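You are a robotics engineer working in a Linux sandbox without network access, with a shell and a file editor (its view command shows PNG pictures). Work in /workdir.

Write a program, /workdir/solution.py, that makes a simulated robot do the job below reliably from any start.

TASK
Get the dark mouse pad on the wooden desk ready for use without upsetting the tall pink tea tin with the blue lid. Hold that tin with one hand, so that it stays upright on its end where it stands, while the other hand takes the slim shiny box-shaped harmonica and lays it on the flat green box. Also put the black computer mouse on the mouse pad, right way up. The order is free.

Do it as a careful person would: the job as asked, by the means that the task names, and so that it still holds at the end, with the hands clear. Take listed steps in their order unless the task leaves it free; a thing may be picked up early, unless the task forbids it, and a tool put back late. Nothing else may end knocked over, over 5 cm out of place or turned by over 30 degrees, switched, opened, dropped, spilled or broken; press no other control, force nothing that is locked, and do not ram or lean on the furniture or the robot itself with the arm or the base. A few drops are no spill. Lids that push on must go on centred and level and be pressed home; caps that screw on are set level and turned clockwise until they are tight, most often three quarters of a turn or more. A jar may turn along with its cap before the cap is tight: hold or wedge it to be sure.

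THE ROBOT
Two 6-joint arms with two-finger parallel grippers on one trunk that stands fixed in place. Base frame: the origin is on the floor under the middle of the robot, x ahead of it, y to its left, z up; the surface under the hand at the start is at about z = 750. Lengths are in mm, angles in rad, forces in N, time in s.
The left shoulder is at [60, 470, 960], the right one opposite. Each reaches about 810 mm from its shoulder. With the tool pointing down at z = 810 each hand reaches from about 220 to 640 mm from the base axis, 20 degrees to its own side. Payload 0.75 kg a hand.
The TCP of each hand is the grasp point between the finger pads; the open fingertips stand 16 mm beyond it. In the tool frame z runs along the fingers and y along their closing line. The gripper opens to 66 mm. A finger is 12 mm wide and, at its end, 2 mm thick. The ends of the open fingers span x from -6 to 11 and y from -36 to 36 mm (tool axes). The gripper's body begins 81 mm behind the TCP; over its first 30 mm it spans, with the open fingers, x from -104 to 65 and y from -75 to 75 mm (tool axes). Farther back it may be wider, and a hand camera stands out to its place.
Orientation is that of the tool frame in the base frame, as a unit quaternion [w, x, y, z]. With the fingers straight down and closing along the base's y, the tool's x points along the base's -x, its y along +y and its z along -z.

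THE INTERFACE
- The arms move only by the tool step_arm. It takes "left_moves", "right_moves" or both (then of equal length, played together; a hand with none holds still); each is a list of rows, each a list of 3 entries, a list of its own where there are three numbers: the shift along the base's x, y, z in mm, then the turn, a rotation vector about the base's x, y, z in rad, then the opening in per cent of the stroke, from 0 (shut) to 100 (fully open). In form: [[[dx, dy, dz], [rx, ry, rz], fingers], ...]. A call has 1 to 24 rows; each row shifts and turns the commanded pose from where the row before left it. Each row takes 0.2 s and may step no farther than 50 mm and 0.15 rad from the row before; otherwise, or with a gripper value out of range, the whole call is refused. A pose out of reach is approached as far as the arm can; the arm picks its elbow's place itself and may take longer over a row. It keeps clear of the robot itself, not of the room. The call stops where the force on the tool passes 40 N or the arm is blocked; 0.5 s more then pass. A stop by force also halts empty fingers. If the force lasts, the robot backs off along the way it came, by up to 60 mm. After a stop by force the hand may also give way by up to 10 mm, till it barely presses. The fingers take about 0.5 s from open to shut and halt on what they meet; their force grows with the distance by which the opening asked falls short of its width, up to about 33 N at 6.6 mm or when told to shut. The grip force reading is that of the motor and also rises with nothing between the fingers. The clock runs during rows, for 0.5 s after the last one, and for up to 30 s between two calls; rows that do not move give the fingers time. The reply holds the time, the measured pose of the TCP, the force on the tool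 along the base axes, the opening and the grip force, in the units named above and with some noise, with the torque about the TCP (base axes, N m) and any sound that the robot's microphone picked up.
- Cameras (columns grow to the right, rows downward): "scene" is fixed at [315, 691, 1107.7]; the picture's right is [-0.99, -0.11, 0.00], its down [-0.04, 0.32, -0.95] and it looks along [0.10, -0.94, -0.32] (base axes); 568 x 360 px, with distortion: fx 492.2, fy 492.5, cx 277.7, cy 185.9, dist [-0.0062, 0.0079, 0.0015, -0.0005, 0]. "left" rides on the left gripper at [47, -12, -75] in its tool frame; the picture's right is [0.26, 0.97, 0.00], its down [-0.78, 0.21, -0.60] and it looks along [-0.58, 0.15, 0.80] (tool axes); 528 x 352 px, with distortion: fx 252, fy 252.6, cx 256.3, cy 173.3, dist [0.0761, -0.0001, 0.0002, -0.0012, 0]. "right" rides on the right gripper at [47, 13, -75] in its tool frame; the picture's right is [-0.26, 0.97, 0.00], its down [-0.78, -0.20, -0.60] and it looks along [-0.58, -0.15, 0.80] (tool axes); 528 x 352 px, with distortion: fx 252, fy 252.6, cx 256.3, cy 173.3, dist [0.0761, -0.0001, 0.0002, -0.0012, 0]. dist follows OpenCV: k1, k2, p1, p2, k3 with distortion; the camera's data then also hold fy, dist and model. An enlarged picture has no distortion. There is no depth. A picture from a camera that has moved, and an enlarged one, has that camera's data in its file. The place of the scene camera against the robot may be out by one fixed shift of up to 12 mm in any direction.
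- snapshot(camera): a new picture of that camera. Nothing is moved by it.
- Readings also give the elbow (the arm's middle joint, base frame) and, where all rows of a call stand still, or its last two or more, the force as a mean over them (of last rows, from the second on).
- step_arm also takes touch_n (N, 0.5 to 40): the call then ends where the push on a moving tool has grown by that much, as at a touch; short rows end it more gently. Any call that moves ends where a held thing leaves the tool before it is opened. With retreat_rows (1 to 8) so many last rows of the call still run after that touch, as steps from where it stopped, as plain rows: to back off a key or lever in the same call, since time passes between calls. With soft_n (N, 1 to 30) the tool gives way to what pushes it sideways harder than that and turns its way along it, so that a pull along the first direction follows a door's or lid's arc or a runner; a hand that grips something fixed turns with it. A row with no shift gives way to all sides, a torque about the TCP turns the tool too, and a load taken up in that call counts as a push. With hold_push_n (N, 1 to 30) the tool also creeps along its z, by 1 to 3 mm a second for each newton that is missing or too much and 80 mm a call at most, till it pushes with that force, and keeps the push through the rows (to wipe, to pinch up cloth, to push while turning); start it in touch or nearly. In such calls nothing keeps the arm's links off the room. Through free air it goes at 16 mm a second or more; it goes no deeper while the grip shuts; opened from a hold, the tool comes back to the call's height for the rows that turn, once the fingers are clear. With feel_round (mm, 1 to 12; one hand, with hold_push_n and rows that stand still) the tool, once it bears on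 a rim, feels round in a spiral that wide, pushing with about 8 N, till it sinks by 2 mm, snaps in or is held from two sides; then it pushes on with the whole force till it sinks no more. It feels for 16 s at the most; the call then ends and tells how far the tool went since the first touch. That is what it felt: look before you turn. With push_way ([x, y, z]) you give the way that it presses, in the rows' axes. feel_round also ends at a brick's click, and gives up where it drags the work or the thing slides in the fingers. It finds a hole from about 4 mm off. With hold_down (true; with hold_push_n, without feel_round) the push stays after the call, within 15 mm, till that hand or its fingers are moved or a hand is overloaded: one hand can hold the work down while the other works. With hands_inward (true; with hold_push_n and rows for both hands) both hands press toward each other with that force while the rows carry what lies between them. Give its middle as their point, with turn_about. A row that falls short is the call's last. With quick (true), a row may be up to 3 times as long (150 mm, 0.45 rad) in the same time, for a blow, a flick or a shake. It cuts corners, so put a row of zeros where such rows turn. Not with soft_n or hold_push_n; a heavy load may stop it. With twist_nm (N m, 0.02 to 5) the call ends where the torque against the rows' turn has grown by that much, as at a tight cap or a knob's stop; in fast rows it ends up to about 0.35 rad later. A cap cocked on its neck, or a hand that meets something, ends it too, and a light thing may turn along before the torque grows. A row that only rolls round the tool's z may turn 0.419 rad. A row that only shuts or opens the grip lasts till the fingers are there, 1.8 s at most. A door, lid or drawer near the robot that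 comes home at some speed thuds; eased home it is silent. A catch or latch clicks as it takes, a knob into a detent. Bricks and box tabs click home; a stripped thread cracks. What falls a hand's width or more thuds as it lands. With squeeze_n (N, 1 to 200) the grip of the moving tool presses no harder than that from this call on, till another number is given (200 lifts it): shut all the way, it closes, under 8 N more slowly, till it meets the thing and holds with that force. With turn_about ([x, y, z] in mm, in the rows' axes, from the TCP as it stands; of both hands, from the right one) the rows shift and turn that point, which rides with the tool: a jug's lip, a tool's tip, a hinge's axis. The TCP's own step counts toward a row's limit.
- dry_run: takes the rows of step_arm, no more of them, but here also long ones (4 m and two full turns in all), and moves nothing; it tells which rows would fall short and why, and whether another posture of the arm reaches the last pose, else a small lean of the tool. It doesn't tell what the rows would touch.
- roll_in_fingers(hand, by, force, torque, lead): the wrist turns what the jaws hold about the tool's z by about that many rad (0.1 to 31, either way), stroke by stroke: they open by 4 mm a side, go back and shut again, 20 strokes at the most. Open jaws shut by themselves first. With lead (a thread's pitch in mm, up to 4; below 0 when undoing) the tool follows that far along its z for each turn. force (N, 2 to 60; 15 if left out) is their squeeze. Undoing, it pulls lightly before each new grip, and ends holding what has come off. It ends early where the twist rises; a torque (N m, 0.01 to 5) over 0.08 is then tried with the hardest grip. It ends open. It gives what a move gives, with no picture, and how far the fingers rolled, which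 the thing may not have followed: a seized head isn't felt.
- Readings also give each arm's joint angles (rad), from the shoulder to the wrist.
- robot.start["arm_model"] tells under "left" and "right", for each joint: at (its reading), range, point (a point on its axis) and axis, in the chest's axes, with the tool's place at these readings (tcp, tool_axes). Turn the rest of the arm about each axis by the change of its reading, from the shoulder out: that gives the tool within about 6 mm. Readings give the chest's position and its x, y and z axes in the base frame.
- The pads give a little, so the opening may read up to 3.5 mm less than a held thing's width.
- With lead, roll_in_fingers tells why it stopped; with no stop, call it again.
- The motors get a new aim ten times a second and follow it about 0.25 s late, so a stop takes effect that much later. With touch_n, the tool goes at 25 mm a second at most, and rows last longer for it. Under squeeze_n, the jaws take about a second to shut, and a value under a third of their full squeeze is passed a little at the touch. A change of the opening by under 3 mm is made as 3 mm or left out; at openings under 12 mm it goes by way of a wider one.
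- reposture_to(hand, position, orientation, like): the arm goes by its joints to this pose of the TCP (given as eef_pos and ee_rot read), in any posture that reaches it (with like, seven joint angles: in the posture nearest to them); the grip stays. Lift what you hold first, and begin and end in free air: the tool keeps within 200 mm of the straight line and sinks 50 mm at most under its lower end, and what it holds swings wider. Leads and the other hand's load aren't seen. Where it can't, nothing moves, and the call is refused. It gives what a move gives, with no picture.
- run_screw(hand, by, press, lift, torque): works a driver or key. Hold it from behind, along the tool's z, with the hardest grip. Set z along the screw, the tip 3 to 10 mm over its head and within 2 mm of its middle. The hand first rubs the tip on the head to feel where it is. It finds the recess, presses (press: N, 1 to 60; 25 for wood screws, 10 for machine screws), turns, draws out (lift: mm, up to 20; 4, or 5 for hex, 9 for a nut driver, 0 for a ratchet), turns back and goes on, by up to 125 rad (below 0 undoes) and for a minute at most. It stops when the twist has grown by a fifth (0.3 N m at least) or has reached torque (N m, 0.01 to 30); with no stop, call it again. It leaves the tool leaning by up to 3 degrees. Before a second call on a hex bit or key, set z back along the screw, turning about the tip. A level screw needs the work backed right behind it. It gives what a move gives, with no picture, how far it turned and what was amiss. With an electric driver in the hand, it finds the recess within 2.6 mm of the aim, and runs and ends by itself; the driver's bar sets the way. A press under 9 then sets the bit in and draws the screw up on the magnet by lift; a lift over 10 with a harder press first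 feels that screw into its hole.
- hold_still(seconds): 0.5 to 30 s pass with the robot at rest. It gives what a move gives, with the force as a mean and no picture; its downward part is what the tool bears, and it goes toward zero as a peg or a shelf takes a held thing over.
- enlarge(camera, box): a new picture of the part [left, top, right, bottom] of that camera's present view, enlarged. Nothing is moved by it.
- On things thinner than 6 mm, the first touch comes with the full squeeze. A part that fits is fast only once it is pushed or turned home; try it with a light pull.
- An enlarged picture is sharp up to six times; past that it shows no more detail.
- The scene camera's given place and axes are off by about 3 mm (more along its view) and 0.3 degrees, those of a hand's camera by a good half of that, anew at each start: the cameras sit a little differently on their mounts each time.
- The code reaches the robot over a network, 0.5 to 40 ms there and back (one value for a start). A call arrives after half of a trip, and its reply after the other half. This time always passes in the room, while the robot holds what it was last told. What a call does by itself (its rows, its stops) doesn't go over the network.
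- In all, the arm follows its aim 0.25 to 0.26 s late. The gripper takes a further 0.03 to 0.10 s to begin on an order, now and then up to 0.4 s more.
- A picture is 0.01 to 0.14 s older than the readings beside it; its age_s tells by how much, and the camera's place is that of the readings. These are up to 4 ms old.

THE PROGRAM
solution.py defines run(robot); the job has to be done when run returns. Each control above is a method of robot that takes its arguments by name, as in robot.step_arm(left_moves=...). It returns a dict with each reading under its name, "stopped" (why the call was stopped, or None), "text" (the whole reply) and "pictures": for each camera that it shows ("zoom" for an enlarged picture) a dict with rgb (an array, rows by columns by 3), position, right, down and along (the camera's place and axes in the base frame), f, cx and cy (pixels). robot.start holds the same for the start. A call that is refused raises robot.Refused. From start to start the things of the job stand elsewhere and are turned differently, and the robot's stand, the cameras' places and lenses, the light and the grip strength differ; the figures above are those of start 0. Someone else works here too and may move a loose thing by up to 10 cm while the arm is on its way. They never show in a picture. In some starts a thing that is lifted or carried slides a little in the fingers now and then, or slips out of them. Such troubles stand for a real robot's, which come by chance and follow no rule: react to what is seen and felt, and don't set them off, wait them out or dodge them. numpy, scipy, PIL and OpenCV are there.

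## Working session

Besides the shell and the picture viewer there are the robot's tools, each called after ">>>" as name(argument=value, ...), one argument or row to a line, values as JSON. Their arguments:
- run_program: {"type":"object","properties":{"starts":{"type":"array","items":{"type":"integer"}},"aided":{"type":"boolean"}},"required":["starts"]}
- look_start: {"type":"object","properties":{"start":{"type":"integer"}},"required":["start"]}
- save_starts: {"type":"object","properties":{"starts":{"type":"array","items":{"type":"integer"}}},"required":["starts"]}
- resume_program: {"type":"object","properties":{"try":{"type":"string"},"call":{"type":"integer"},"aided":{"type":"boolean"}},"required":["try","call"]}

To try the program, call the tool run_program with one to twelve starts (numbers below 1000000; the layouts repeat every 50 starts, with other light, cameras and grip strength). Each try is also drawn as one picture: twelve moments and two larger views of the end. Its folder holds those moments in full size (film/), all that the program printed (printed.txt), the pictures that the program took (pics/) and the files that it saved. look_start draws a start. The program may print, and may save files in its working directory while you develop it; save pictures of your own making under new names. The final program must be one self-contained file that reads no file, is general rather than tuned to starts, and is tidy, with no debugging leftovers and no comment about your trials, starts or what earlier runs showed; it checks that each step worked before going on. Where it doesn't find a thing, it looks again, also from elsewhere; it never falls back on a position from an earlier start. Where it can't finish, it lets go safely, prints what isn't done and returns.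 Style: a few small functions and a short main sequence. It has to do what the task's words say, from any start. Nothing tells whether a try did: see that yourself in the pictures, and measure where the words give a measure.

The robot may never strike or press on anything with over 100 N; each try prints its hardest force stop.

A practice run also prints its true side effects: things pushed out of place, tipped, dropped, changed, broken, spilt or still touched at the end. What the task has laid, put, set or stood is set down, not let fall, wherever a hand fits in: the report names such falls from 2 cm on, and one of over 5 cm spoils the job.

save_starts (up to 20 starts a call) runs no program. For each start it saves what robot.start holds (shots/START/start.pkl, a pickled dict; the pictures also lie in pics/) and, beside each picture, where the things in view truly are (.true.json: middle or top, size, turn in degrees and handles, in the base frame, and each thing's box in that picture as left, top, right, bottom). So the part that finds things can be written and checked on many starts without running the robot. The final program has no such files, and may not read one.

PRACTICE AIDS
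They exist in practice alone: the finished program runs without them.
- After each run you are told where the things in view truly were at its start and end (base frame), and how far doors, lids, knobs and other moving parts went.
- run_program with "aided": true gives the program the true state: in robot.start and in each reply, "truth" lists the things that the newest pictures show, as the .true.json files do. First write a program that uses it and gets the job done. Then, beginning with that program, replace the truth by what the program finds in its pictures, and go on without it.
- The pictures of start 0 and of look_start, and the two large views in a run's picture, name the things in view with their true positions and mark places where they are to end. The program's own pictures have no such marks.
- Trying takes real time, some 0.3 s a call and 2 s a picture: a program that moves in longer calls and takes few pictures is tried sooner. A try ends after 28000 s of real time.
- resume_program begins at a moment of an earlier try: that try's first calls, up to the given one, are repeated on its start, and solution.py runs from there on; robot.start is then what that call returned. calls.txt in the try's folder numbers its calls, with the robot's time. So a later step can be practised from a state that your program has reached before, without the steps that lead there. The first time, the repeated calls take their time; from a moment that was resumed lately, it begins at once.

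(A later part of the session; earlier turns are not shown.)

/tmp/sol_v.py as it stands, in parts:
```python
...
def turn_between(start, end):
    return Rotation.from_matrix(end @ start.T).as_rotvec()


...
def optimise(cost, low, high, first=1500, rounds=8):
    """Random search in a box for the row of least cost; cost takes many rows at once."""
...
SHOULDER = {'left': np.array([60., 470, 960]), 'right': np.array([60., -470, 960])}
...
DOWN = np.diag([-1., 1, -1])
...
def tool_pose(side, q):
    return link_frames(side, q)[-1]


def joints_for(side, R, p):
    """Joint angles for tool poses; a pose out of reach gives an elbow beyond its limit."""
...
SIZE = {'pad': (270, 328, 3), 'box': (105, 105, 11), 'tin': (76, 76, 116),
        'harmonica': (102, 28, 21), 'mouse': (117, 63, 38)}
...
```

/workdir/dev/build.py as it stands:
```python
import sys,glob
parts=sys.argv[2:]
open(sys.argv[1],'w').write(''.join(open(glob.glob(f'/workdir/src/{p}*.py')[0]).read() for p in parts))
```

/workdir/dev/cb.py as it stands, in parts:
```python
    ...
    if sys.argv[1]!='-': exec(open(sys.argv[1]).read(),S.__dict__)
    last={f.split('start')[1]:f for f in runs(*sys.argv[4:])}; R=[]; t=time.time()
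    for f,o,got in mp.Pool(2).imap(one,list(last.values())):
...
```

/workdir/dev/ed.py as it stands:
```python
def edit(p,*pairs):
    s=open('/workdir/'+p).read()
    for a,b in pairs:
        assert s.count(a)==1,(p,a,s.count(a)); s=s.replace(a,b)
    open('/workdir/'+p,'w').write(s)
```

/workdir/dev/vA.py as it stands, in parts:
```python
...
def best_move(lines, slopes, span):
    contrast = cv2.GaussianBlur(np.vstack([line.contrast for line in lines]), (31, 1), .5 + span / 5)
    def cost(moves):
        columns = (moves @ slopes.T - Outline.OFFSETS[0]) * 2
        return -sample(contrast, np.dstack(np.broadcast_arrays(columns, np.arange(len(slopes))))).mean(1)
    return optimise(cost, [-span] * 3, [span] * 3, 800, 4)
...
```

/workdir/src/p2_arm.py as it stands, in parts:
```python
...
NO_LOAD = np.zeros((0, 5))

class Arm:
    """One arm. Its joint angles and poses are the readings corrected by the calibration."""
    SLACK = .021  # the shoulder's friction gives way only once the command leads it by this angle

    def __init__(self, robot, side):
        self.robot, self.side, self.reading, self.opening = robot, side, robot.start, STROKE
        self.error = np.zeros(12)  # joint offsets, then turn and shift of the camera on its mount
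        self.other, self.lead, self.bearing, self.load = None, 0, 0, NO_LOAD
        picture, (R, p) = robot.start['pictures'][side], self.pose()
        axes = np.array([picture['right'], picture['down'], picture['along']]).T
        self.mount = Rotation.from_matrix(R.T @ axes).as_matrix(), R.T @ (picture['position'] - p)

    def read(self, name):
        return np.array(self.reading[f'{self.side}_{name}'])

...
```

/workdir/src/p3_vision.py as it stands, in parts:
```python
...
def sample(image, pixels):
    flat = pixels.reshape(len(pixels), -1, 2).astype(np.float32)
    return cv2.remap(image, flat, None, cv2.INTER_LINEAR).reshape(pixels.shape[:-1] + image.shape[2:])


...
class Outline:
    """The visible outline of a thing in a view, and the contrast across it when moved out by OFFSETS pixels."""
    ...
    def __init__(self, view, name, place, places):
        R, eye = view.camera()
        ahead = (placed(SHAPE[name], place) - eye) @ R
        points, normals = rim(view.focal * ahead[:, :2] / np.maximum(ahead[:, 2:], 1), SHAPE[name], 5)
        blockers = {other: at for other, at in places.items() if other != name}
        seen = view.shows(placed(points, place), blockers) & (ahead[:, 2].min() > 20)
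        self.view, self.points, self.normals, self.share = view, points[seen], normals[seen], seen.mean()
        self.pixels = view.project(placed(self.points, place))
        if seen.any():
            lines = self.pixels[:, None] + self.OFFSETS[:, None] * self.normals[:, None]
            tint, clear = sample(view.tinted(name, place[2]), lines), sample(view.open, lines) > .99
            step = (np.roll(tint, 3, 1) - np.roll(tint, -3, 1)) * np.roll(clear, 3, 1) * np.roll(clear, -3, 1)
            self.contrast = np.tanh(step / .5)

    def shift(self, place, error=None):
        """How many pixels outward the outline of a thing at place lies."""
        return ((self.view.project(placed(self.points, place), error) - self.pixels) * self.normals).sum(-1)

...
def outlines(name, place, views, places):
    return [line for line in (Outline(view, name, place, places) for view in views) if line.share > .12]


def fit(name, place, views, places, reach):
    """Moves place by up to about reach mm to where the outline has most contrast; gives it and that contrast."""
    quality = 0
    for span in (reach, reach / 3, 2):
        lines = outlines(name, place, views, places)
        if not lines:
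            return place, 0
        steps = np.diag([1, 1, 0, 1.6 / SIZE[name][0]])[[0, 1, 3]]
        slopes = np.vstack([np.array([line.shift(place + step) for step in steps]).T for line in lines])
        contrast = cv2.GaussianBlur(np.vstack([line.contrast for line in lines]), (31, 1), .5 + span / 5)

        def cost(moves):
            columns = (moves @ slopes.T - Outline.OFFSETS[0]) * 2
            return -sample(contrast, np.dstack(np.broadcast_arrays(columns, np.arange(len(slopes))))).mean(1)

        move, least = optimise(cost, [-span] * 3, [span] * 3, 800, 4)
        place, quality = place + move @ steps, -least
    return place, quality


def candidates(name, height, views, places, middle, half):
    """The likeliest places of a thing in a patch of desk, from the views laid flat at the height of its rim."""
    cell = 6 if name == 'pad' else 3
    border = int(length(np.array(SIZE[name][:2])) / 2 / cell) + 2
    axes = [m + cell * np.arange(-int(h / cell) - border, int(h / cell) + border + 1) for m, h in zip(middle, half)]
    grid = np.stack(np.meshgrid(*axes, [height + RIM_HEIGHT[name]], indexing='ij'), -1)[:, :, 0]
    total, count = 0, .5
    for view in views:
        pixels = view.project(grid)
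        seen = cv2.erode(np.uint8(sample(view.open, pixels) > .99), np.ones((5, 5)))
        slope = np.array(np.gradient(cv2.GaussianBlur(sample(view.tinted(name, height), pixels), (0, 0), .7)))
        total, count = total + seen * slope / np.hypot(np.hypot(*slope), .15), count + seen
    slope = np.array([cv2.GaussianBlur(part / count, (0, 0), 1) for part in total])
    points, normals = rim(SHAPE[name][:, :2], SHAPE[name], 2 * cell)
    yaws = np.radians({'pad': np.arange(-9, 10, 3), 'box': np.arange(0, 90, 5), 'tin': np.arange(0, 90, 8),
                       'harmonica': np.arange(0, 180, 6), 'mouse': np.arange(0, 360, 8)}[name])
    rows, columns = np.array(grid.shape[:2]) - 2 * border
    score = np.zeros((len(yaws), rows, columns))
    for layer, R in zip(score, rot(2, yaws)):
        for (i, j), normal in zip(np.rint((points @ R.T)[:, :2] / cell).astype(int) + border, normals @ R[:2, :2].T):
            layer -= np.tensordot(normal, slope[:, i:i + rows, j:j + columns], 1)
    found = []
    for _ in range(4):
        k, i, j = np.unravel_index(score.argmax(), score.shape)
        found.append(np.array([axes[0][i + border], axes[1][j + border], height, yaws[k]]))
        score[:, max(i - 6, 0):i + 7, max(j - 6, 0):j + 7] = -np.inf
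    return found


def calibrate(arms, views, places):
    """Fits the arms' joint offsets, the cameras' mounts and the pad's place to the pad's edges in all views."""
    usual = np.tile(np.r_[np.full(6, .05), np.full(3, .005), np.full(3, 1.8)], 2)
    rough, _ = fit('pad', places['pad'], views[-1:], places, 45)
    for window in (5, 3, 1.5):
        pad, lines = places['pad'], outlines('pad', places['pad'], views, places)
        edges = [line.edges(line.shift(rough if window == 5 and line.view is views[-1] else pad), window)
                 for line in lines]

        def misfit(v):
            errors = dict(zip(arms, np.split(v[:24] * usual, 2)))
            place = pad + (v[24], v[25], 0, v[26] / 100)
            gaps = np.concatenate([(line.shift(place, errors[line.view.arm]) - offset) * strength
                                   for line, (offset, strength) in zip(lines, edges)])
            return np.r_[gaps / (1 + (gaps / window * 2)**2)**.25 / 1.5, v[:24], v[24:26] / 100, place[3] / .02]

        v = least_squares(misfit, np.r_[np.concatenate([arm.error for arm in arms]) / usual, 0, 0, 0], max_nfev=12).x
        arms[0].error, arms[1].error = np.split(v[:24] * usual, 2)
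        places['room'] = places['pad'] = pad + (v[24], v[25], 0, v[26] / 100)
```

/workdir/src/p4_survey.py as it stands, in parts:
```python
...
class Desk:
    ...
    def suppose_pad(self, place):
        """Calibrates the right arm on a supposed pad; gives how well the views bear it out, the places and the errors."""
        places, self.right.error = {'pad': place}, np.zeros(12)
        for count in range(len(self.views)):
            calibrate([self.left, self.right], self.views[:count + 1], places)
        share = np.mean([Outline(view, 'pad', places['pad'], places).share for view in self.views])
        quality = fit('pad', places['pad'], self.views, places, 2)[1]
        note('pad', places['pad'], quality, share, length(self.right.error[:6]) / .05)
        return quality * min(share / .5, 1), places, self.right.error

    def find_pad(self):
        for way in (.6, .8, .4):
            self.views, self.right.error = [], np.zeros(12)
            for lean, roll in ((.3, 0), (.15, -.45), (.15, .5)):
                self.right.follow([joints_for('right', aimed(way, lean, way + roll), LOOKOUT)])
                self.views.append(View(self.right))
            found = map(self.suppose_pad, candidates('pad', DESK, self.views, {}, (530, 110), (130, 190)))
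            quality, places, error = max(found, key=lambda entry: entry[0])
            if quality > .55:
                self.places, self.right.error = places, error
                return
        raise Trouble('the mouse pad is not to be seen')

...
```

View /workdir/dev/m1.png

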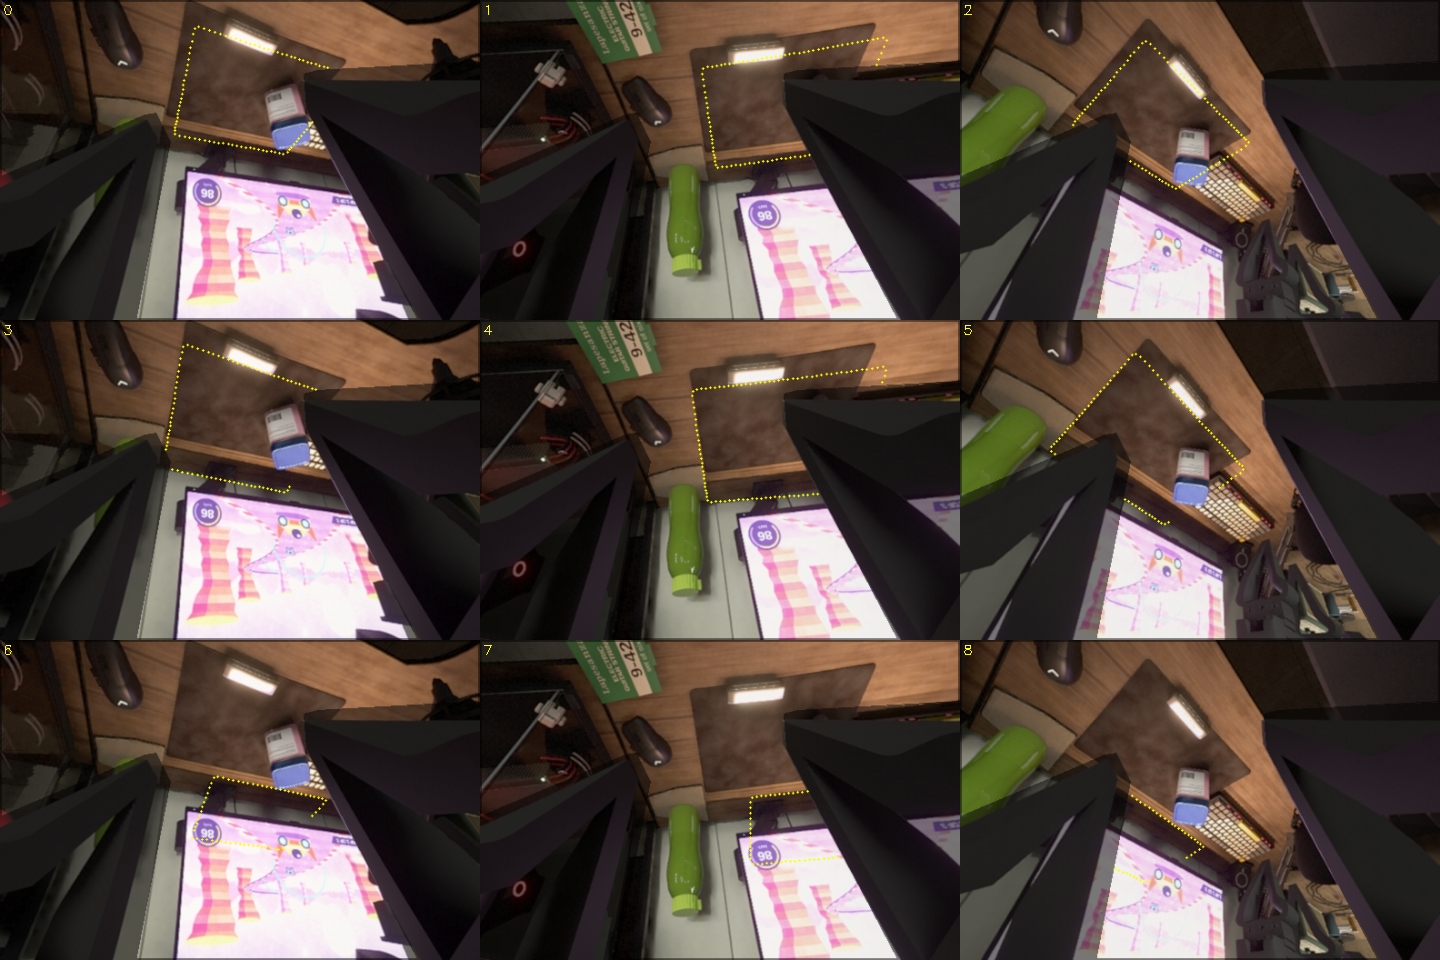

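```bash
cd /workdir; cat > /tmp/e2.py <<'E'
import sys; sys.path.insert(0,'/workdir/dev')
from ed import edit
edit('src/p2_arm.py',
('''class Arm:
    """One arm.''','''def usual_errors(side):
    """Columns: usual errors of an arm. Those of the joints shift the tool (three) or turn it about the TCP (three)."""
    q = joints_for(side, DOWN, np.array([420, np.sign(SHOULDER[side][1]) * 130, 880]))
    (R, p), (moved_R, moved_p) = tool_pose(side, q), tool_pose(side, q + np.eye(6) / 1000)
    usual = np.diag(np.repeat([1, 1, .004, 1.5], 3))
    usual[:6, :6] = np.linalg.inv(1000 * np.c_[(moved_p - p) / 4, turn_between(R, moved_R) / .035].T)
    return usual


class Arm:
    """One arm.'''),
("        self.other, self.lead, self.bearing, self.load = None, 0, 0, NO_LOAD\n",
 "        self.usual, self.other, self.lead, self.bearing, self.load = usual_errors(side), None, 0, 0, NO_LOAD\n"))
s=open('src/p3_vision.py').read()
a=s.index('def fit(name'); b=s.index('def candidates'); c=s.index('def calibrate')
s=s[:a]+'''def best_move(lines, steps, span):
    """The sum of steps, up to span times each, that gives the outlines most contrast; and that contrast.

    A step is a change of place (four numbers) and of the arm's errors (twelve).
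    """
    slopes = np.vstack([np.array([line.shift(line.place + step[:4], line.view.arm.error + step[4:])
                                  for step in steps]).T for line in lines])
    contrast = cv2.GaussianBlur(np.vstack([line.contrast for line in lines]), (31, 1), .5 + span / 5)

    def cost(moves):
        columns = (moves @ slopes.T - Outline.OFFSETS[0]) * 2
        return -sample(contrast, np.dstack(np.broadcast_arrays(columns, np.arange(len(slopes))))).mean(1)

    move, least = optimise(cost, [-span] * len(steps), [span] * len(steps), *{3: (800, 4), 5: (4000, 8)}[len(steps)])
    return move @ steps, -least


def fit(name, place, views, places, reach):
    """Moves place by up to about reach mm to where the outline has most contrast; gives it and that contrast."""
    steps = np.eye(16)[[0, 1, 3]] * [[1], [1], [1.6 / SIZE[name][0]]]
    for span in (reach, reach / 3, 2):
        lines = outlines(name, place, views, places)
        if not lines:
            return place, 0
        move, quality = best_move(lines, steps, span)
        place = place + move[:4]
    return place, quality


'''+s[b:c]+'''def landmarks(views, places):
    return [line for name in ('pad', 'tin') if name in places for line in outlines(name, places[name], views, places)]


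def align(views, places, span, loose=False):
    """A rough search for the turn of the hand, and if loose the shift of the pad, that fits the landmarks to the views."""
    arm, lines = views[0].arm, landmarks(views, places)
    steps = np.r_[np.c_[np.zeros((3, 4)), arm.usual.T[3:6] / 14], np.eye(16)[:2 * loose]]
    move = best_move(lines, steps, span)[0] if lines else np.zeros(16)
    return move[:4], arm.error + move[4:]


def calibrate(arms, views, places):
    """Fits the arms' errors and the places of pad and tin to their edges in all views, of which the last is new."""
    rough = align(views[-1:], places, 40)[1]
    for window in (5, 3, 1.5):
        lines = landmarks(views, places)
        edges = [line.edges(line.shift(line.place, rough if window == 5 and line.view is views[-1] else None), window)
                 for line in lines]

        def unpack(v):
            return ({arm: arm.usual @ part for arm, part in zip(arms, np.split(v[:24], 2))},
                    {name: places[name] + (x, y, 0, yaw / 100)
                     for name, (x, y, yaw) in zip(('pad', 'tin'), np.split(v[24:], 2)) if name in places})

        def misfit(v):
            errors, moved = unpack(v)
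            gaps = [(line.shift(moved[line.name], errors[line.view.arm]) - offset) * strength
                    for line, (offset, strength) in zip(lines, edges)]
            gaps = np.concatenate([[], *gaps])
            return np.r_[gaps / (1 + (gaps / window * 2)**2)**.25 / 1.5, v[:24], v[24:] / 100, moved['pad'][3] / .02]

        first = np.concatenate([np.linalg.solve(arm.usual, arm.error) for arm in arms] + [np.zeros(6)])
        errors, moved = unpack(least_squares(misfit, first, max_nfev=12).x)
        arms[0].error, arms[1].error = errors.values()
        places.update(moved, room=moved['pad'])
'''
s=s.replace("        self.view, self.points, self.normals, self.share = view, points[seen], normals[seen], seen.mean()\n",
"        self.view, self.name, self.place = view, name, place.copy()\n        self.points, self.normals, self.share = points[seen], normals[seen], seen.mean()\n")
open('src/p3_vision.py','w').write(s)
edit('src/p4_survey.py',
('''        for count in range(len(self.views)):
            calibrate([self.left, self.right], self.views[:count + 1], places)
''','''        for span in (45, 15):
            shift, self.right.error = align(self.views, places, span, loose=True)
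            places['pad'] = places['pad'] + shift
        calibrate([self.left, self.right], self.views, places)
'''),("if quality > .55:","if quality > .62:"))
E
python /tmp/e2.py; cd dev; export OMP_NUM_THREADS=1 OPENBLAS_NUM_THREADS=1; python cb.py - 1 1 023 024 025 026 027;  python cb.py - 5 1.1 023 024 025 026;  python cb.py - 15 1.1 027
```

```text
19 bad [0 0 0 0 0] median [0.8  0.81 0.81 0.91 2.82] p10 [0.72 0.74 0.75 0.73 1.46] max 6.59901209715523 56s
90 bad [0 0 0 0 0] median [0.8  0.77 0.78 0.91 3.78] p10 [0.72 0.67 0.73 0.82 2.05] max 11.919713797746459 328smultiprocessing.pool.RemoteTraceback: 
"""
Traceback (most recent call last):
  File "/workdir/dev/cb.py", line 6, in one
    A,V,T,st,P=loadstate(f); first=[v.arm.side for v in V].index('left'); V=V[:first+3]; K=first-5; out=[]
                                   ~~~~~~~~~~~~~~~~~~~~~~~~~~~~~^^^^^^^^
ValueError: 'left' is not in list
"""

The above exception was the direct cause of the following exception:

Traceback (most recent call last):
  File "/workdir/dev/cb.py", line 27, in <module>
    for f,o,got in mp.Pool(2).imap(one,list(last.values())):
                   ~~~~~~~~~~~~~~~^^^^^^^^^^^^^^^^^^^^^^^^^
ValueError: 'left' is not in list
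```

```bash
cd /workdir/dev; export OMP_NUM_THREADS=1 OPENBLAS_NUM_THREADS=1; sed -i "s/for f in runs(\*sys.argv\[4:\])}/for f in runs(*sys.argv[4:]) if f!='026_start35'}/" cb.py; python cb.py - 1 1 020 021 022; python cb.py - 5 1.2 020 021 022 023 024 025 026 | tail -8; cd ..; python dev/build.py solution.py p1 p2 p3 p4 p5 x0
```

```text
14 bad [0 0 0 0 1] median [0.8  0.81 0.81 0.88 3.22] p10 [0.76 0.76 0.79 0.75 1.04] max 4.856725025713023 35s
021_start13 [1] [0.49 0.67 0.57 0.8  3.52]
025_start29 [2] [  0.66   0.16   0.09   0.59 135.06]
105 bad [1 1 2 1 1] median [0.8  0.81 0.82 0.87 3.65] p10 [0.73 0.76 0.76 0.72 1.84] max 135.05524686802352 242s
```

>>> run_program(
  starts=[21,22,26,31,32,33,37],
  aided=true,
)

```text
start 21: the program ran to its end; ended at 293 s after 114 calls; force stops 0; side effects: none; picture: runs/028_start21/film.png
truly, at the start (base frame, mm): tea tin middle [457.0, 146.0, 809.0], turned -170.0 degrees; harmonica middle [529.0, -22.0, 763.0], turned -43.0 degrees; green string box middle [344.0, -175.0, 755.0], turned -16.0 degrees; wireless mouse middle [500.0, -124.0, 769.0], turned 103.0 degrees; mouse pad top [505.0, 91.0, 753.0], turned -90.0 degrees; foam windscreen middle [294.0, 292.0, 981.0], turned 136.0 degrees; microphone middle [287.0, 287.0, 949.0], turned to -0.0 degrees (shut -25.0, open 25.0); microphone mute button middle [257.0, 275.0, 925.0], slid to -0.0 (shut 0.0, open 2.0); computer glass door middle [492.0, -257.0, 958.0], turned to 0.0 degrees (shut 0.0, open 42.0); microphone plug middle [269.0, 273.0, 866.0], turned -90.0 degrees; toy robot middle [363.0, -281.0, 820.0], turned -140.0 degrees; microphone cable middle [295.0, 296.0, 868.0]; green string box flap middle [344.0, -176.0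, 761.0], turned to -0.0 degrees (shut 0.0, open 150.0); lid middle [457.0, 146.0, 860.0], turned -170.0 degrees; boom head middle [339.0, 347.0, 903.0], turned to -0.0 degrees (shut -45.0, open 12.0); second mouse button middle [467.0, -115.0, 773.0], slid to -0.0 (shut 0.0, open 1.0)
truly, at the end (base frame, mm): tea tin middle [459.0, 141.0, 809.0], turned -170.0 degrees; harmonica middle [347.0, -176.0, 772.0], turned -63.0 degrees; green string box middle [344.0, -175.0, 755.0], turned -16.0 degrees; wireless mouse middle [481.0, 23.0, 772.0], turned 133.0 degrees; mouse pad top [506.0, 89.0, 753.0], turned -90.0 degrees; foam windscreen middle [294.0, 292.0, 981.0], turned 136.0 degrees; boom head middle [339.0, 347.0, 903.0], turned to -0.0 degrees (shut -45.0, open 12.0); microphone middle [287.0, 287.0, 949.0], turned to -0.0 degrees (shut -25.0, open 25.0); boom upper arm middle [468.0, 480.0, 965.0], turned to 0.0 degrees (shut -12.0, open 45.0); boom upper link middle [483.0, 496.0, 945.0], turned to 0.0 degrees (shut -12.0, open 45.0); microphone cable middle [295.0, 296.0, 868.0]; microphone plug middle [269.0, 273.0, 866.0], turned -90.0 degrees; toy robot middle [363.0, -281.0, 820.0], turned -140.0 degrees; lower case fan middle [405.0, -460.0, 864.0], turned to 0.0 degrees (shut 0.0, open 360.0); computer glass door middle [492.0, -257.0, 958.0], turned to 0.0 degrees (shut 0.0, open 42.0); alt key middle [490.0, 503.0, 778.0], slid to -0.0 (shut 0.0, open 4.0)
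truly, parts that move: microphone turns from -25 (shut) to 25 (open) degrees: -0 at the start, -0 to -0 on the way, -0 at the end; microphone mute button slides from 0 (shut) to 2 (open) mm: -0 at the start, -0 to -0 on the way, -0 at the end; computer glass door turns from 0 (shut) to 42 (open) degrees: 0 at the start, 0 to 0 on the way, 0 at the end; green string box flap turns from 0 (shut) to 150 (open) degrees: -0 at the start, -0 to -0 on the way, -0 at the end; boom head turns from -45 (shut) to 12 (open) degrees: -0 at the start, -0 to -0 on the way, -0 at the end; second mouse button slides from 0 (shut) to 1 (open) mm: -0 at the start, -0 to -0 on the way, -0 at the end; forward arrow key slides from 0 (shut) to 4 (open) mm: -0 at the start, -0 to -0 on the way, -0 at the end; down arrow key slides from 0 (shut) to 4 (open) mm: -0 at the start, -0 to -0 on the way, -0 at the end

start 22: the program ran to its end; ended at 292 s after 113 calls; force stops 0; side effects: none; picture: runs/028_start22/film.png
truly, at the start (base frame, mm): tea tin middle [588.0, 180.0, 809.0], turned -17.0 degrees; harmonica middle [481.0, 8.0, 763.0], turned 111.0 degrees; green string box middle [381.0, -159.0, 755.0], turned -103.0 degrees; wireless mouse middle [529.0, -176.0, 769.0], turned -88.0 degrees; mouse pad top [555.0, 91.0, 753.0], turned -90.0 degrees; computer glass door middle [542.0, -257.0, 958.0], turned to 0.0 degrees (shut 0.0, open 42.0); toy robot middle [413.0, -281.0, 820.0], turned -140.0 degrees; green string box flap middle [380.0, -159.0, 761.0], turned to -0.0 degrees (shut 0.0, open 150.0); mobile phone middle [386.0, 730.0, 754.0], turned -78.0 degrees; orange usb stick middle [374.0, 805.0, 754.0], turned -71.0 degrees; tuner power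 button middle [413.0, 836.0, 768.0], slid to -0.0 (shut 0.0, open 2.0); furry clip microphone middle [567.0, 530.0, 1009.0], turned -90.0 degrees; boom upper arm middle [518.0, 480.0, 965.0], turned to 0.0 degrees (shut -12.0, open 45.0); boom upper link middle [533.0, 496.0, 945.0], turned to 0.0 degrees (shut -12.0, open 45.0); string winder head middle [495.0, 764.0, 757.0], turned to 0.0 degrees (shut 0.0, open 360.0); guitar tuner middle [430.0, 870.0, 758.0], turned -98.0 degrees
truly, at the end (base frame, mm): tea tin middle [584.0, 167.0, 809.0], turned -11.0 degrees; harmonica middle [381.0, -158.0, 772.0], turned -59.0 degrees; green string box middle [381.0, -159.0, 755.0], turned -103.0 degrees; wireless mouse middle [499.0, 3.0, 772.0], turned -40.0 degrees; mouse pad top [555.0, 87.0, 753.0], turned -90.0 degrees; foam windscreen middle [344.0, 292.0, 981.0], turned 136.0 degrees; microphone middle [337.0, 287.0, 949.0], turned to -0.0 degrees (shut -25.0, open 25.0); boom head middle [389.0, 347.0, 903.0], turned to -0.0 degrees (shut -45.0, open 12.0); boom upper arm middle [518.0, 480.0, 965.0], turned to 0.0 degrees (shut -12.0, open 45.0); microphone cable middle [345.0, 296.0, 868.0]; microphone plug middle [319.0, 273.0, 866.0], turned -90.0 degrees; furry clip microphone middle [567.0, 530.0, 1009.0], turned -90.0 degrees; boom upper link middle [533.0, 496.0, 945.0], turned to 0.0 degrees (shut -12.0, open 45.0); upper case fan middle [455.0, -460.0, 986.0], turned to 0.0 degrees (shut 0.0, open 360.0); toy robot middle [413.0, -281.0, 820.0], turned -140.0 degrees; lower case fan middle [455.0, -460.0, 864.0], turned to 0.0 degrees (shut 0.0, open 360.0)
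truly, parts that move: computer glass door turns from 0 (shut) to 42 (open) degrees: 0 at the start, 0 to 0 on the way, 0 at the end; green string box flap turns from 0 (shut) to 150 (open) degrees: -0 at the start, -0 to -0 on the way, -0 at the end; tuner power button slides from 0 (shut) to 2 (open) mm: -0 at the start, -0 to -0 on the way, -0 at the end; boom upper arm turns from -12 (shut) to 45 (open) degrees: 0 at the start, 0 to 0 on the way, 0 at the end; boom upper link turns from -12 (shut) to 45 (open) degrees: 0 at the start, 0 to 0 on the way, 0 at the end; string winder head turns from 0 (shut) to 360 (open) degrees: 0 at the start, 0 to 0 on the way, 0 at the end; boom elbow turns from -35 (shut) to 15 (open) degrees: -0 at the start, -0 to -0 on the way, -0 at the end; microphone turns from -25 (shut) to 25 (open) degrees: -0 at the start, -0 to -0 on the way, -0 at the end

start 26: the program ran to its end; ended at 341 s after 132 calls; force stops 0; side effects: none; picture: runs/028_start26/film.png
truly, at the start (base frame, mm): tea tin middle [541.0, 176.0, 809.0], turned -19.0 degrees; harmonica middle [550.0, -18.0, 763.0], turned 137.0 degrees; green string box middle [330.0, -172.0, 755.0], turned -67.0 degrees; wireless mouse middle [481.0, -176.0, 769.0], turned -67.0 degrees; mouse pad top [505.0, 91.0, 753.0], turned -90.0 degrees; foam windscreen middle [294.0, 292.0, 981.0], turned 136.0 degrees; microphone middle [287.0, 287.0, 949.0], turned to -0.0 degrees (shut -25.0, open 25.0); microphone plug middle [269.0, 273.0, 866.0], turned -90.0 degrees; microphone cable middle [295.0, 296.0, 868.0]; computer glass door middle [493.0, -257.0, 958.0], turned to 0.0 degrees (shut 0.0, open 42.0); boom head middle [339.0, 347.0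, 903.0], turned to -0.0 degrees (shut -45.0, open 12.0); lid middle [541.0, 176.0, 860.0], turned -19.0 degrees; toy robot middle [363.0, -280.0, 820.0], turned -140.0 degrees; green string box flap middle [329.0, -172.0, 761.0], turned to -0.0 degrees (shut 0.0, open 150.0); mouse pad middle [505.0, 91.0, 751.0], turned -89.0 degrees; forward arrow key middle [484.0, 267.0, 778.0], slid to -0.0 (shut 0.0, open 4.0)
truly, at the end (base frame, mm): tea tin middle [549.0, 173.0, 809.0], turned -19.0 degrees; harmonica middle [330.0, -175.0, 772.0], turned 68.0 degrees; green string box middle [330.0, -172.0, 755.0], turned -67.0 degrees; wireless mouse middle [468.0, 45.0, 772.0], turned -45.0 degrees; mouse pad top [508.0, 90.0, 753.0], turned -90.0 degrees; foam windscreen middle [294.0, 292.0, 981.0], turned 136.0 degrees; boom head middle [339.0, 347.0, 903.0], turned to -0.0 degrees (shut -45.0, open 12.0); microphone middle [287.0, 287.0, 949.0], turned to -0.0 degrees (shut -25.0, open 25.0); boom upper arm middle [468.0, 480.0, 965.0], turned to 0.0 degrees (shut -12.0, open 45.0); boom upper link middle [483.0, 496.0, 945.0], turned to 0.0 degrees (shut -12.0, open 45.0); microphone cable middle [295.0, 296.0, 868.0]; microphone plug middle [269.0, 273.0, 866.0], turned -90.0 degrees; toy robot middle [363.0, -280.0, 820.0], turned -140.0 degrees; computer glass door middle [493.0, -257.0, 958.0], turned to 0.0 degrees (shut 0.0, open 42.0); lower case fan middle [405.0, -459.0, 864.0], turned to -0.0 degrees (shut 0.0, open 360.0); green string box flap middle [329.0, -173.0, 761.0], turned to -0.0 degrees (shut 0.0, open 150.0)
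truly, parts that move: microphone turns from -25 (shut) to 25 (open) degrees: -0 at the start, -0 to -0 on the way, -0 at the end; computer glass door turns from 0 (shut) to 42 (open) degrees: 0 at the start, 0 to 0 on the way, 0 at the end; boom head turns from -45 (shut) to 12 (open) degrees: -0 at the start, -0 to -0 on the way, -0 at the end; green string box flap turns from 0 (shut) to 150 (open) degrees: -0 at the start, -0 to -0 on the way, -0 at the end; forward arrow key slides from 0 (shut) to 4 (open) mm: -0 at the start, -0 to -0 on the way, -0 at the end; end key slides from 0 (shut) to 4 (open) mm: -0 at the start, -0 to -0 on the way, -0 at the end; down arrow key slides from 0 (shut) to 4 (open) mm: -0 at the start, -0 to -0 on the way, -0 at the end; page down key slides from 0 (shut) to 4 (open) mm: -0 at the start, -0 to -0 on the way, -0 at the end

start 31: the program ran to its end; ended at 395 s after 145 calls; force stops 0; side effects: none; picture: runs/028_start31/film.png
truly, at the start (base frame, mm): tea tin middle [513.0, 49.0, 809.0], turned 5.0 degrees; harmonica middle [490.0, -56.0, 763.0], turned 105.0 degrees; green string box middle [418.0, -224.0, 755.0], turned 8.0 degrees; wireless mouse middle [595.0, -229.0, 769.0], turned -172.0 degrees; mouse pad top [555.0, 41.0, 753.0], turned -90.0 degrees; foam windscreen middle [344.0, 242.0, 981.0], turned 136.0 degrees; microphone middle [337.0, 237.0, 949.0], turned to -0.0 degrees (shut -25.0, open 25.0); microphone mute button middle [307.0, 225.0, 925.0], slid to -0.0 (shut 0.0, open 2.0); microphone plug middle [319.0, 223.0, 866.0], turned -90.0 degrees; microphone cable middle [345.0, 246.0, 868.0]; boom head middle [389.0, 297.0, 903.0], turned to -0.0 degrees (shut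 -45.0, open 12.0); computer glass door middle [542.0, -307.0, 958.0], turned to 0.0 degrees (shut 0.0, open 42.0); lid middle [513.0, 49.0, 860.0], turned 5.0 degrees; toy robot middle [413.0, -331.0, 820.0], turned -140.0 degrees; green string box flap middle [418.0, -225.0, 761.0], turned to -0.0 degrees (shut 0.0, open 150.0); upper case fan middle [455.0, -510.0, 986.0], turned to 0.0 degrees (shut 0.0, open 360.0)
truly, at the end (base frame, mm): tea tin middle [511.0, 39.0, 809.0], turned 2.0 degrees; harmonica middle [421.0, -224.0, 772.0], turned 50.0 degrees; green string box middle [417.0, -223.0, 755.0], turned 8.0 degrees; wireless mouse middle [542.0, -60.0, 772.0], turned -53.0 degrees; mouse pad top [555.0, 39.0, 753.0], turned -90.0 degrees; foam windscreen middle [344.0, 242.0, 981.0], turned 136.0 degrees; boom upper arm middle [518.0, 430.0, 965.0], turned to 0.0 degrees (shut -12.0, open 45.0); boom head middle [389.0, 297.0, 903.0], turned to -0.0 degrees (shut -45.0, open 12.0); microphone middle [337.0, 237.0, 949.0], turned to -0.0 degrees (shut -25.0, open 25.0); furry clip microphone middle [567.0, 480.0, 1009.0], turned -90.0 degrees; boom upper link middle [533.0, 446.0, 945.0], turned to 0.0 degrees (shut -12.0, open 45.0); toy robot middle [413.0, -331.0, 820.0], turned -140.0 degrees; microphone cable middle [345.0, 246.0, 868.0]; upper case fan middle [455.0, -510.0, 986.0], turned to 0.0 degrees (shut 0.0, open 360.0); microphone plug middle [319.0, 223.0, 866.0], turned -90.0 degrees; computer glass door middle [542.0, -307.0, 958.0], turned to 0.0 degrees (shut 0.0, open 42.0)
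truly, parts that move: microphone turns from -25 (shut) to 25 (open) degrees: -0 at the start, -0 to -0 on the way, -0 at the end; microphone mute button slides from 0 (shut) to 2 (open) mm: -0 at the start, -0 to -0 on the way, -0 at the end; boom head turns from -45 (shut) to 12 (open) degrees: -0 at the start, -0 to -0 on the way, -0 at the end; computer glass door turns from 0 (shut) to 42 (open) degrees: 0 at the start, 0 to 0 on the way, 0 at the end; green string box flap turns from 0 (shut) to 150 (open) degrees: -0 at the start, -0 to -0 on the way, -0 at the end; upper case fan turns from 0 (shut) to 360 (open) degrees: 0 at the start, 0 to 0 on the way, 0 at the end; forward arrow key slides from 0 (shut) to 4 (open) mm: -0 at the start, -0 to -0 on the way, -0 at the end; down arrow key slides from 0 (shut) to 4 (open) mm: -0 at the start, -0 to -0 on the way, -0 at the end

start 32: the program ran to its end; ended at 288 s after 114 calls; force stops 0; side effects: none; picture: runs/028_start32/film.png
truly, at the start (base frame, mm): tea tin middle [573.0, 104.0, 809.0], turned -86.0 degrees; harmonica middle [408.0, 146.0, 763.0], turned 171.0 degrees; green string box middle [334.0, -180.0, 755.0], turned -4.0 degrees; wireless mouse middle [507.0, -181.0, 769.0], turned 52.0 degrees; mouse pad top [505.0, 91.0, 753.0], turned -90.0 degrees; foam windscreen middle [294.0, 292.0, 981.0], turned 136.0 degrees; microphone middle [287.0, 287.0, 949.0], turned to -0.0 degrees (shut -25.0, open 25.0); microphone mute button middle [257.0, 275.0, 925.0], slid to -0.0 (shut 0.0, open 2.0); computer glass door middle [493.0, -256.0, 958.0], turned to -0.0 degrees (shut 0.0, open 42.0); microphone plug middle [269.0, 273.0, 866.0], turned -90.0 degrees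; microphone cable middle [295.0, 296.0, 868.0]; boom head middle [339.0, 347.0, 903.0], turned to -0.0 degrees (shut -45.0, open 12.0); toy robot middle [363.0, -280.0, 820.0], turned -140.0 degrees; green string box flap middle [334.0, -181.0, 761.0], turned to -0.0 degrees (shut 0.0, open 150.0); main mouse button middle [474.0, -175.0, 774.0], slid to -0.0 (shut 0.0, open 1.0); scroll wheel middle [482.0, -161.0, 772.0], turned to 0.0 degrees (shut 0.0, open 360.0)
truly, at the end (base frame, mm): tea tin middle [576.0, 97.0, 809.0], turned -86.0 degrees; harmonica middle [339.0, -185.0, 772.0], turned 125.0 degrees; green string box middle [334.0, -180.0, 755.0], turned -4.0 degrees; wireless mouse middle [462.0, 35.0, 772.0], turned 106.0 degrees; foam windscreen middle [294.0, 292.0, 981.0], turned 136.0 degrees; boom head middle [339.0, 347.0, 903.0], turned to -0.0 degrees (shut -45.0, open 12.0); boom upper arm middle [468.0, 480.0, 965.0], turned to 0.0 degrees (shut -12.0, open 45.0); microphone middle [287.0, 287.0, 949.0], turned to -0.0 degrees (shut -25.0, open 25.0); microphone mute button middle [257.0, 275.0, 925.0], slid to -0.0 (shut 0.0, open 2.0); boom upper link middle [483.0, 496.0, 945.0], turned to 0.0 degrees (shut -12.0, open 45.0); upper case fan middle [405.0, -459.0, 986.0], turned to 0.0 degrees (shut 0.0, open 360.0); microphone cable middle [295.0, 296.0, 868.0]; microphone plug middle [269.0, 273.0, 866.0], turned -90.0 degrees; toy robot middle [363.0, -280.0, 820.0], turned -140.0 degrees; computer glass door middle [493.0, -256.0, 958.0], turned to -0.0 degrees (shut 0.0, open 42.0); lower case fan middle [405.0, -459.0, 864.0], turned to 0.0 degrees (shut 0.0, open 360.0)
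truly, parts that move: microphone turns from -25 (shut) to 25 (open) degrees: -0 at the start, -0 to -0 on the way, -0 at the end; microphone mute button slides from 0 (shut) to 2 (open) mm: -0 at the start, -0 to -0 on the way, -0 at the end; computer glass door turns from 0 (shut) to 42 (open) degrees: -0 at the start, -0 to -0 on the way, -0 at the end; boom head turns from -45 (shut) to 12 (open) degrees: -0 at the start, -0 to -0 on the way, -0 at the end; green string box flap turns from 0 (shut) to 150 (open) degrees: -0 at the start, -0 to -0 on the way, -0 at the end; main mouse button slides from 0 (shut) to 1 (open) mm: -0 at the start, -0 to -0 on the way, -0 at the end; scroll wheel turns from 0 (shut) to 360 (open) degrees: 0 at the start, 0 to 0 on the way, 0 at the end; forward arrow key slides from 0 (shut) to 4 (open) mm: -0 at the start, -0 to -0 on the way, -0 at the end

start 33: the program ran to its end; ended at 281 s after 112 calls; force stops 0; side effects: none; picture: runs/028_start33/film.png
truly, at the start (base frame, mm): tea tin middle [628.0, 171.0, 809.0], turned -166.0 degrees; harmonica middle [508.0, 48.0, 763.0], turned 11.0 degrees; green string box middle [393.0, -108.0, 755.0], turned -81.0 degrees; wireless mouse middle [555.0, -131.0, 769.0], turned 74.0 degrees; mouse pad top [555.0, 141.0, 753.0], turned -90.0 degrees; foam windscreen middle [346.0, 341.0, 981.0], turned 140.0 degrees; microphone middle [339.0, 336.0, 948.0], turned to -0.0 degrees (shut -25.0, open 25.0); microphone mute button middle [308.0, 324.0, 925.0], slid to -0.0 (shut 0.0, open 2.0); microphone plug middle [321.0, 322.0, 866.0], turned -90.0 degrees; microphone cable middle [346.0, 345.0, 868.0]; boom head middle [390.0, 396.0, 903.0],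 turned to 0.1 degrees (shut -45.0, open 12.0); computer glass door middle [542.0, -207.0, 958.0], turned to 0.0 degrees (shut 0.0, open 42.0); toy robot middle [413.0, -231.0, 820.0], turned -140.0 degrees; lid middle [628.0, 171.0, 860.0], turned -166.0 degrees; forward arrow key middle [534.0, 318.0, 778.0], slid to -0.0 (shut 0.0, open 4.0); down arrow key middle [534.0, 337.0, 778.0], slid to -0.0 (shut 0.0, open 4.0)
truly, at the end (base frame, mm): tea tin middle [633.0, 172.0, 809.0], turned -166.0 degrees; harmonica middle [395.0, -110.0, 772.0], turned -38.0 degrees; green string box middle [393.0, -108.0, 755.0], turned -81.0 degrees; wireless mouse middle [526.0, 65.0, 772.0], turned 120.0 degrees; mouse pad top [557.0, 142.0, 753.0], turned -90.0 degrees; foam windscreen middle [346.0, 341.0, 981.0], turned 140.0 degrees; microphone middle [339.0, 336.0, 948.0], turned to -0.0 degrees (shut -25.0, open 25.0); boom head middle [390.0, 396.0, 903.0], turned to 0.1 degrees (shut -45.0, open 12.0); microphone cable middle [346.0, 345.0, 868.0]; microphone plug middle [321.0, 322.0, 866.0], turned -90.0 degrees; boom upper arm middle [518.0, 529.0, 965.0], turned to -0.1 degrees (shut -12.0, open 45.0); upper case fan middle [455.0, -410.0, 986.0], turned to 0.0 degrees (shut 0.0, open 360.0); boom upper link middle [534.0, 545.0, 945.0], turned to -0.1 degrees (shut -12.0, open 45.0); furry clip microphone middle [567.0, 579.0, 1009.0], turned -90.0 degrees; toy robot middle [413.0, -231.0, 820.0], turned -140.0 degrees; lower case fan middle [455.0, -410.0, 864.0], turned to 0.0 degrees (shut 0.0, open 360.0)
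truly, parts that move: microphone turns from -25 (shut) to 25 (open) degrees: -0 at the start, -0 to -0 on the way, -0 at the end; microphone mute button slides from 0 (shut) to 2 (open) mm: -0 at the start, -0 to -0 on the way, -0 at the end; boom head turns from -45 (shut) to 12 (open) degrees: 0.1 at the start, 0.1 to 0.1 on the way, 0.1 at the end; computer glass door turns from 0 (shut) to 42 (open) degrees: 0 at the start, 0 to 0 on the way, 0 at the end; forward arrow key slides from 0 (shut) to 4 (open) mm: -0 at the start, -0 to -0 on the way, -0 at the end; down arrow key slides from 0 (shut) to 4 (open) mm: -0 at the start, -0 to -0 on the way, -0 at the end; end key slides from 0 (shut) to 4 (open) mm: -0 at the start, -0 to -0 on the way, -0 at the end; boom upper arm turns from -12 (shut) to 45 (open) degrees: -0.1 at the start, -0.1 to -0.1 on the way, -0.1 at the end

start 37: the program ran to its end; ended at 351 s after 131 calls; force stops 0; side effects: none; picture: runs/028_start37/film.png
truly, at the start (base frame, mm): tea tin middle [551.0, 135.0, 809.0], turned -146.0 degrees; harmonica middle [481.0, -39.0, 763.0], turned -40.0 degrees; green string box middle [429.0, -172.0, 755.0], turned 97.0 degrees; wireless mouse middle [579.0, -170.0, 769.0], turned 86.0 degrees; tuner power button middle [413.0, 836.0, 768.0], slid to -0.0 (shut 0.0, open 2.0); mobile phone middle [386.0, 730.0, 754.0], turned -78.0 degrees; orange usb stick middle [374.0, 805.0, 754.0], turned -71.0 degrees; string winder head middle [495.0, 764.0, 757.0], turned to 0.0 degrees (shut 0.0, open 360.0); boom elbow middle [633.0, 605.0, 1004.0], turned to -0.0 degrees (shut -35.0, open 15.0); guitar tuner middle [430.0, 870.0, 758.0], turned -98.0 degrees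; string winder middle [554.0, 752.0, 758.0], turned -28.0 degrees; boom upper link middle [533.0, 496.0, 945.0], turned to 0.0 degrees (shut -12.0, open 45.0); boom upper arm middle [518.0, 480.0, 965.0], turned to 0.0 degrees (shut -12.0, open 45.0); white guitar pick middle [378.0, 930.0, 751.0], turned -90.0 degrees; boom lower link middle [699.0, 668.0, 902.0], turned to -0.0 degrees (shut -15.0, open 35.0); computer glass door middle [542.0, -257.0, 958.0], turned to 0.0 degrees (shut 0.0, open 42.0)
truly, at the end (base frame, mm): tea tin middle [555.0, 130.0, 809.0], turned -147.0 degrees; harmonica middle [432.0, -169.0, 772.0], turned 41.0 degrees; green string box middle [429.0, -172.0, 755.0], turned 97.0 degrees; wireless mouse middle [520.0, 10.0, 772.0], turned 112.0 degrees; mouse pad top [557.0, 90.0, 753.0], turned -90.0 degrees; foam windscreen middle [344.0, 292.0, 981.0], turned 136.0 degrees; microphone middle [337.0, 287.0, 949.0], turned to -0.0 degrees (shut -25.0, open 25.0); boom head middle [389.0, 347.0, 903.0], turned to -0.0 degrees (shut -45.0, open 12.0); boom upper arm middle [518.0, 480.0, 965.0], turned to 0.0 degrees (shut -12.0, open 45.0); microphone cable middle [345.0, 296.0, 868.0]; microphone plug middle [319.0, 273.0, 866.0], turned -90.0 degrees; furry clip microphone middle [567.0, 530.0, 1009.0], turned -90.0 degrees; boom upper link middle [533.0, 496.0, 945.0], turned to 0.0 degrees (shut -12.0, open 45.0); upper case fan middle [455.0, -460.0, 986.0], turned to 0.0 degrees (shut 0.0, open 360.0); toy robot middle [413.0, -281.0, 820.0], turned -140.0 degrees; lower case fan middle [455.0, -460.0, 864.0], turned to 0.0 degrees (shut 0.0, open 360.0)
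truly, parts that move: tuner power button slides from 0 (shut) to 2 (open) mm: -0 at the start, -0 to -0 on the way, -0 at the end; string winder head turns from 0 (shut) to 360 (open) degrees: 0 at the start, 0 to 0 on the way, 0 at the end; boom elbow turns from -35 (shut) to 15 (open) degrees: -0 at the start, -0 to -0 on the way, -0 at the end; boom upper link turns from -12 (shut) to 45 (open) degrees: 0 at the start, 0 to 0 on the way, 0 at the end; boom upper arm turns from -12 (shut) to 45 (open) degrees: 0 at the start, 0 to 0 on the way, 0 at the end; boom lower link turns from -15 (shut) to 35 (open) degrees: -0 at the start, -0 to -0 on the way, -0 at the end; computer glass door turns from 0 (shut) to 42 (open) degrees: 0 at the start, 0 to 0 on the way, 0 at the end; boom lower arm turns from -15 (shut) to 35 (open) degrees: -0 at the start, -0 to -0 on the way, -0 at the end
```

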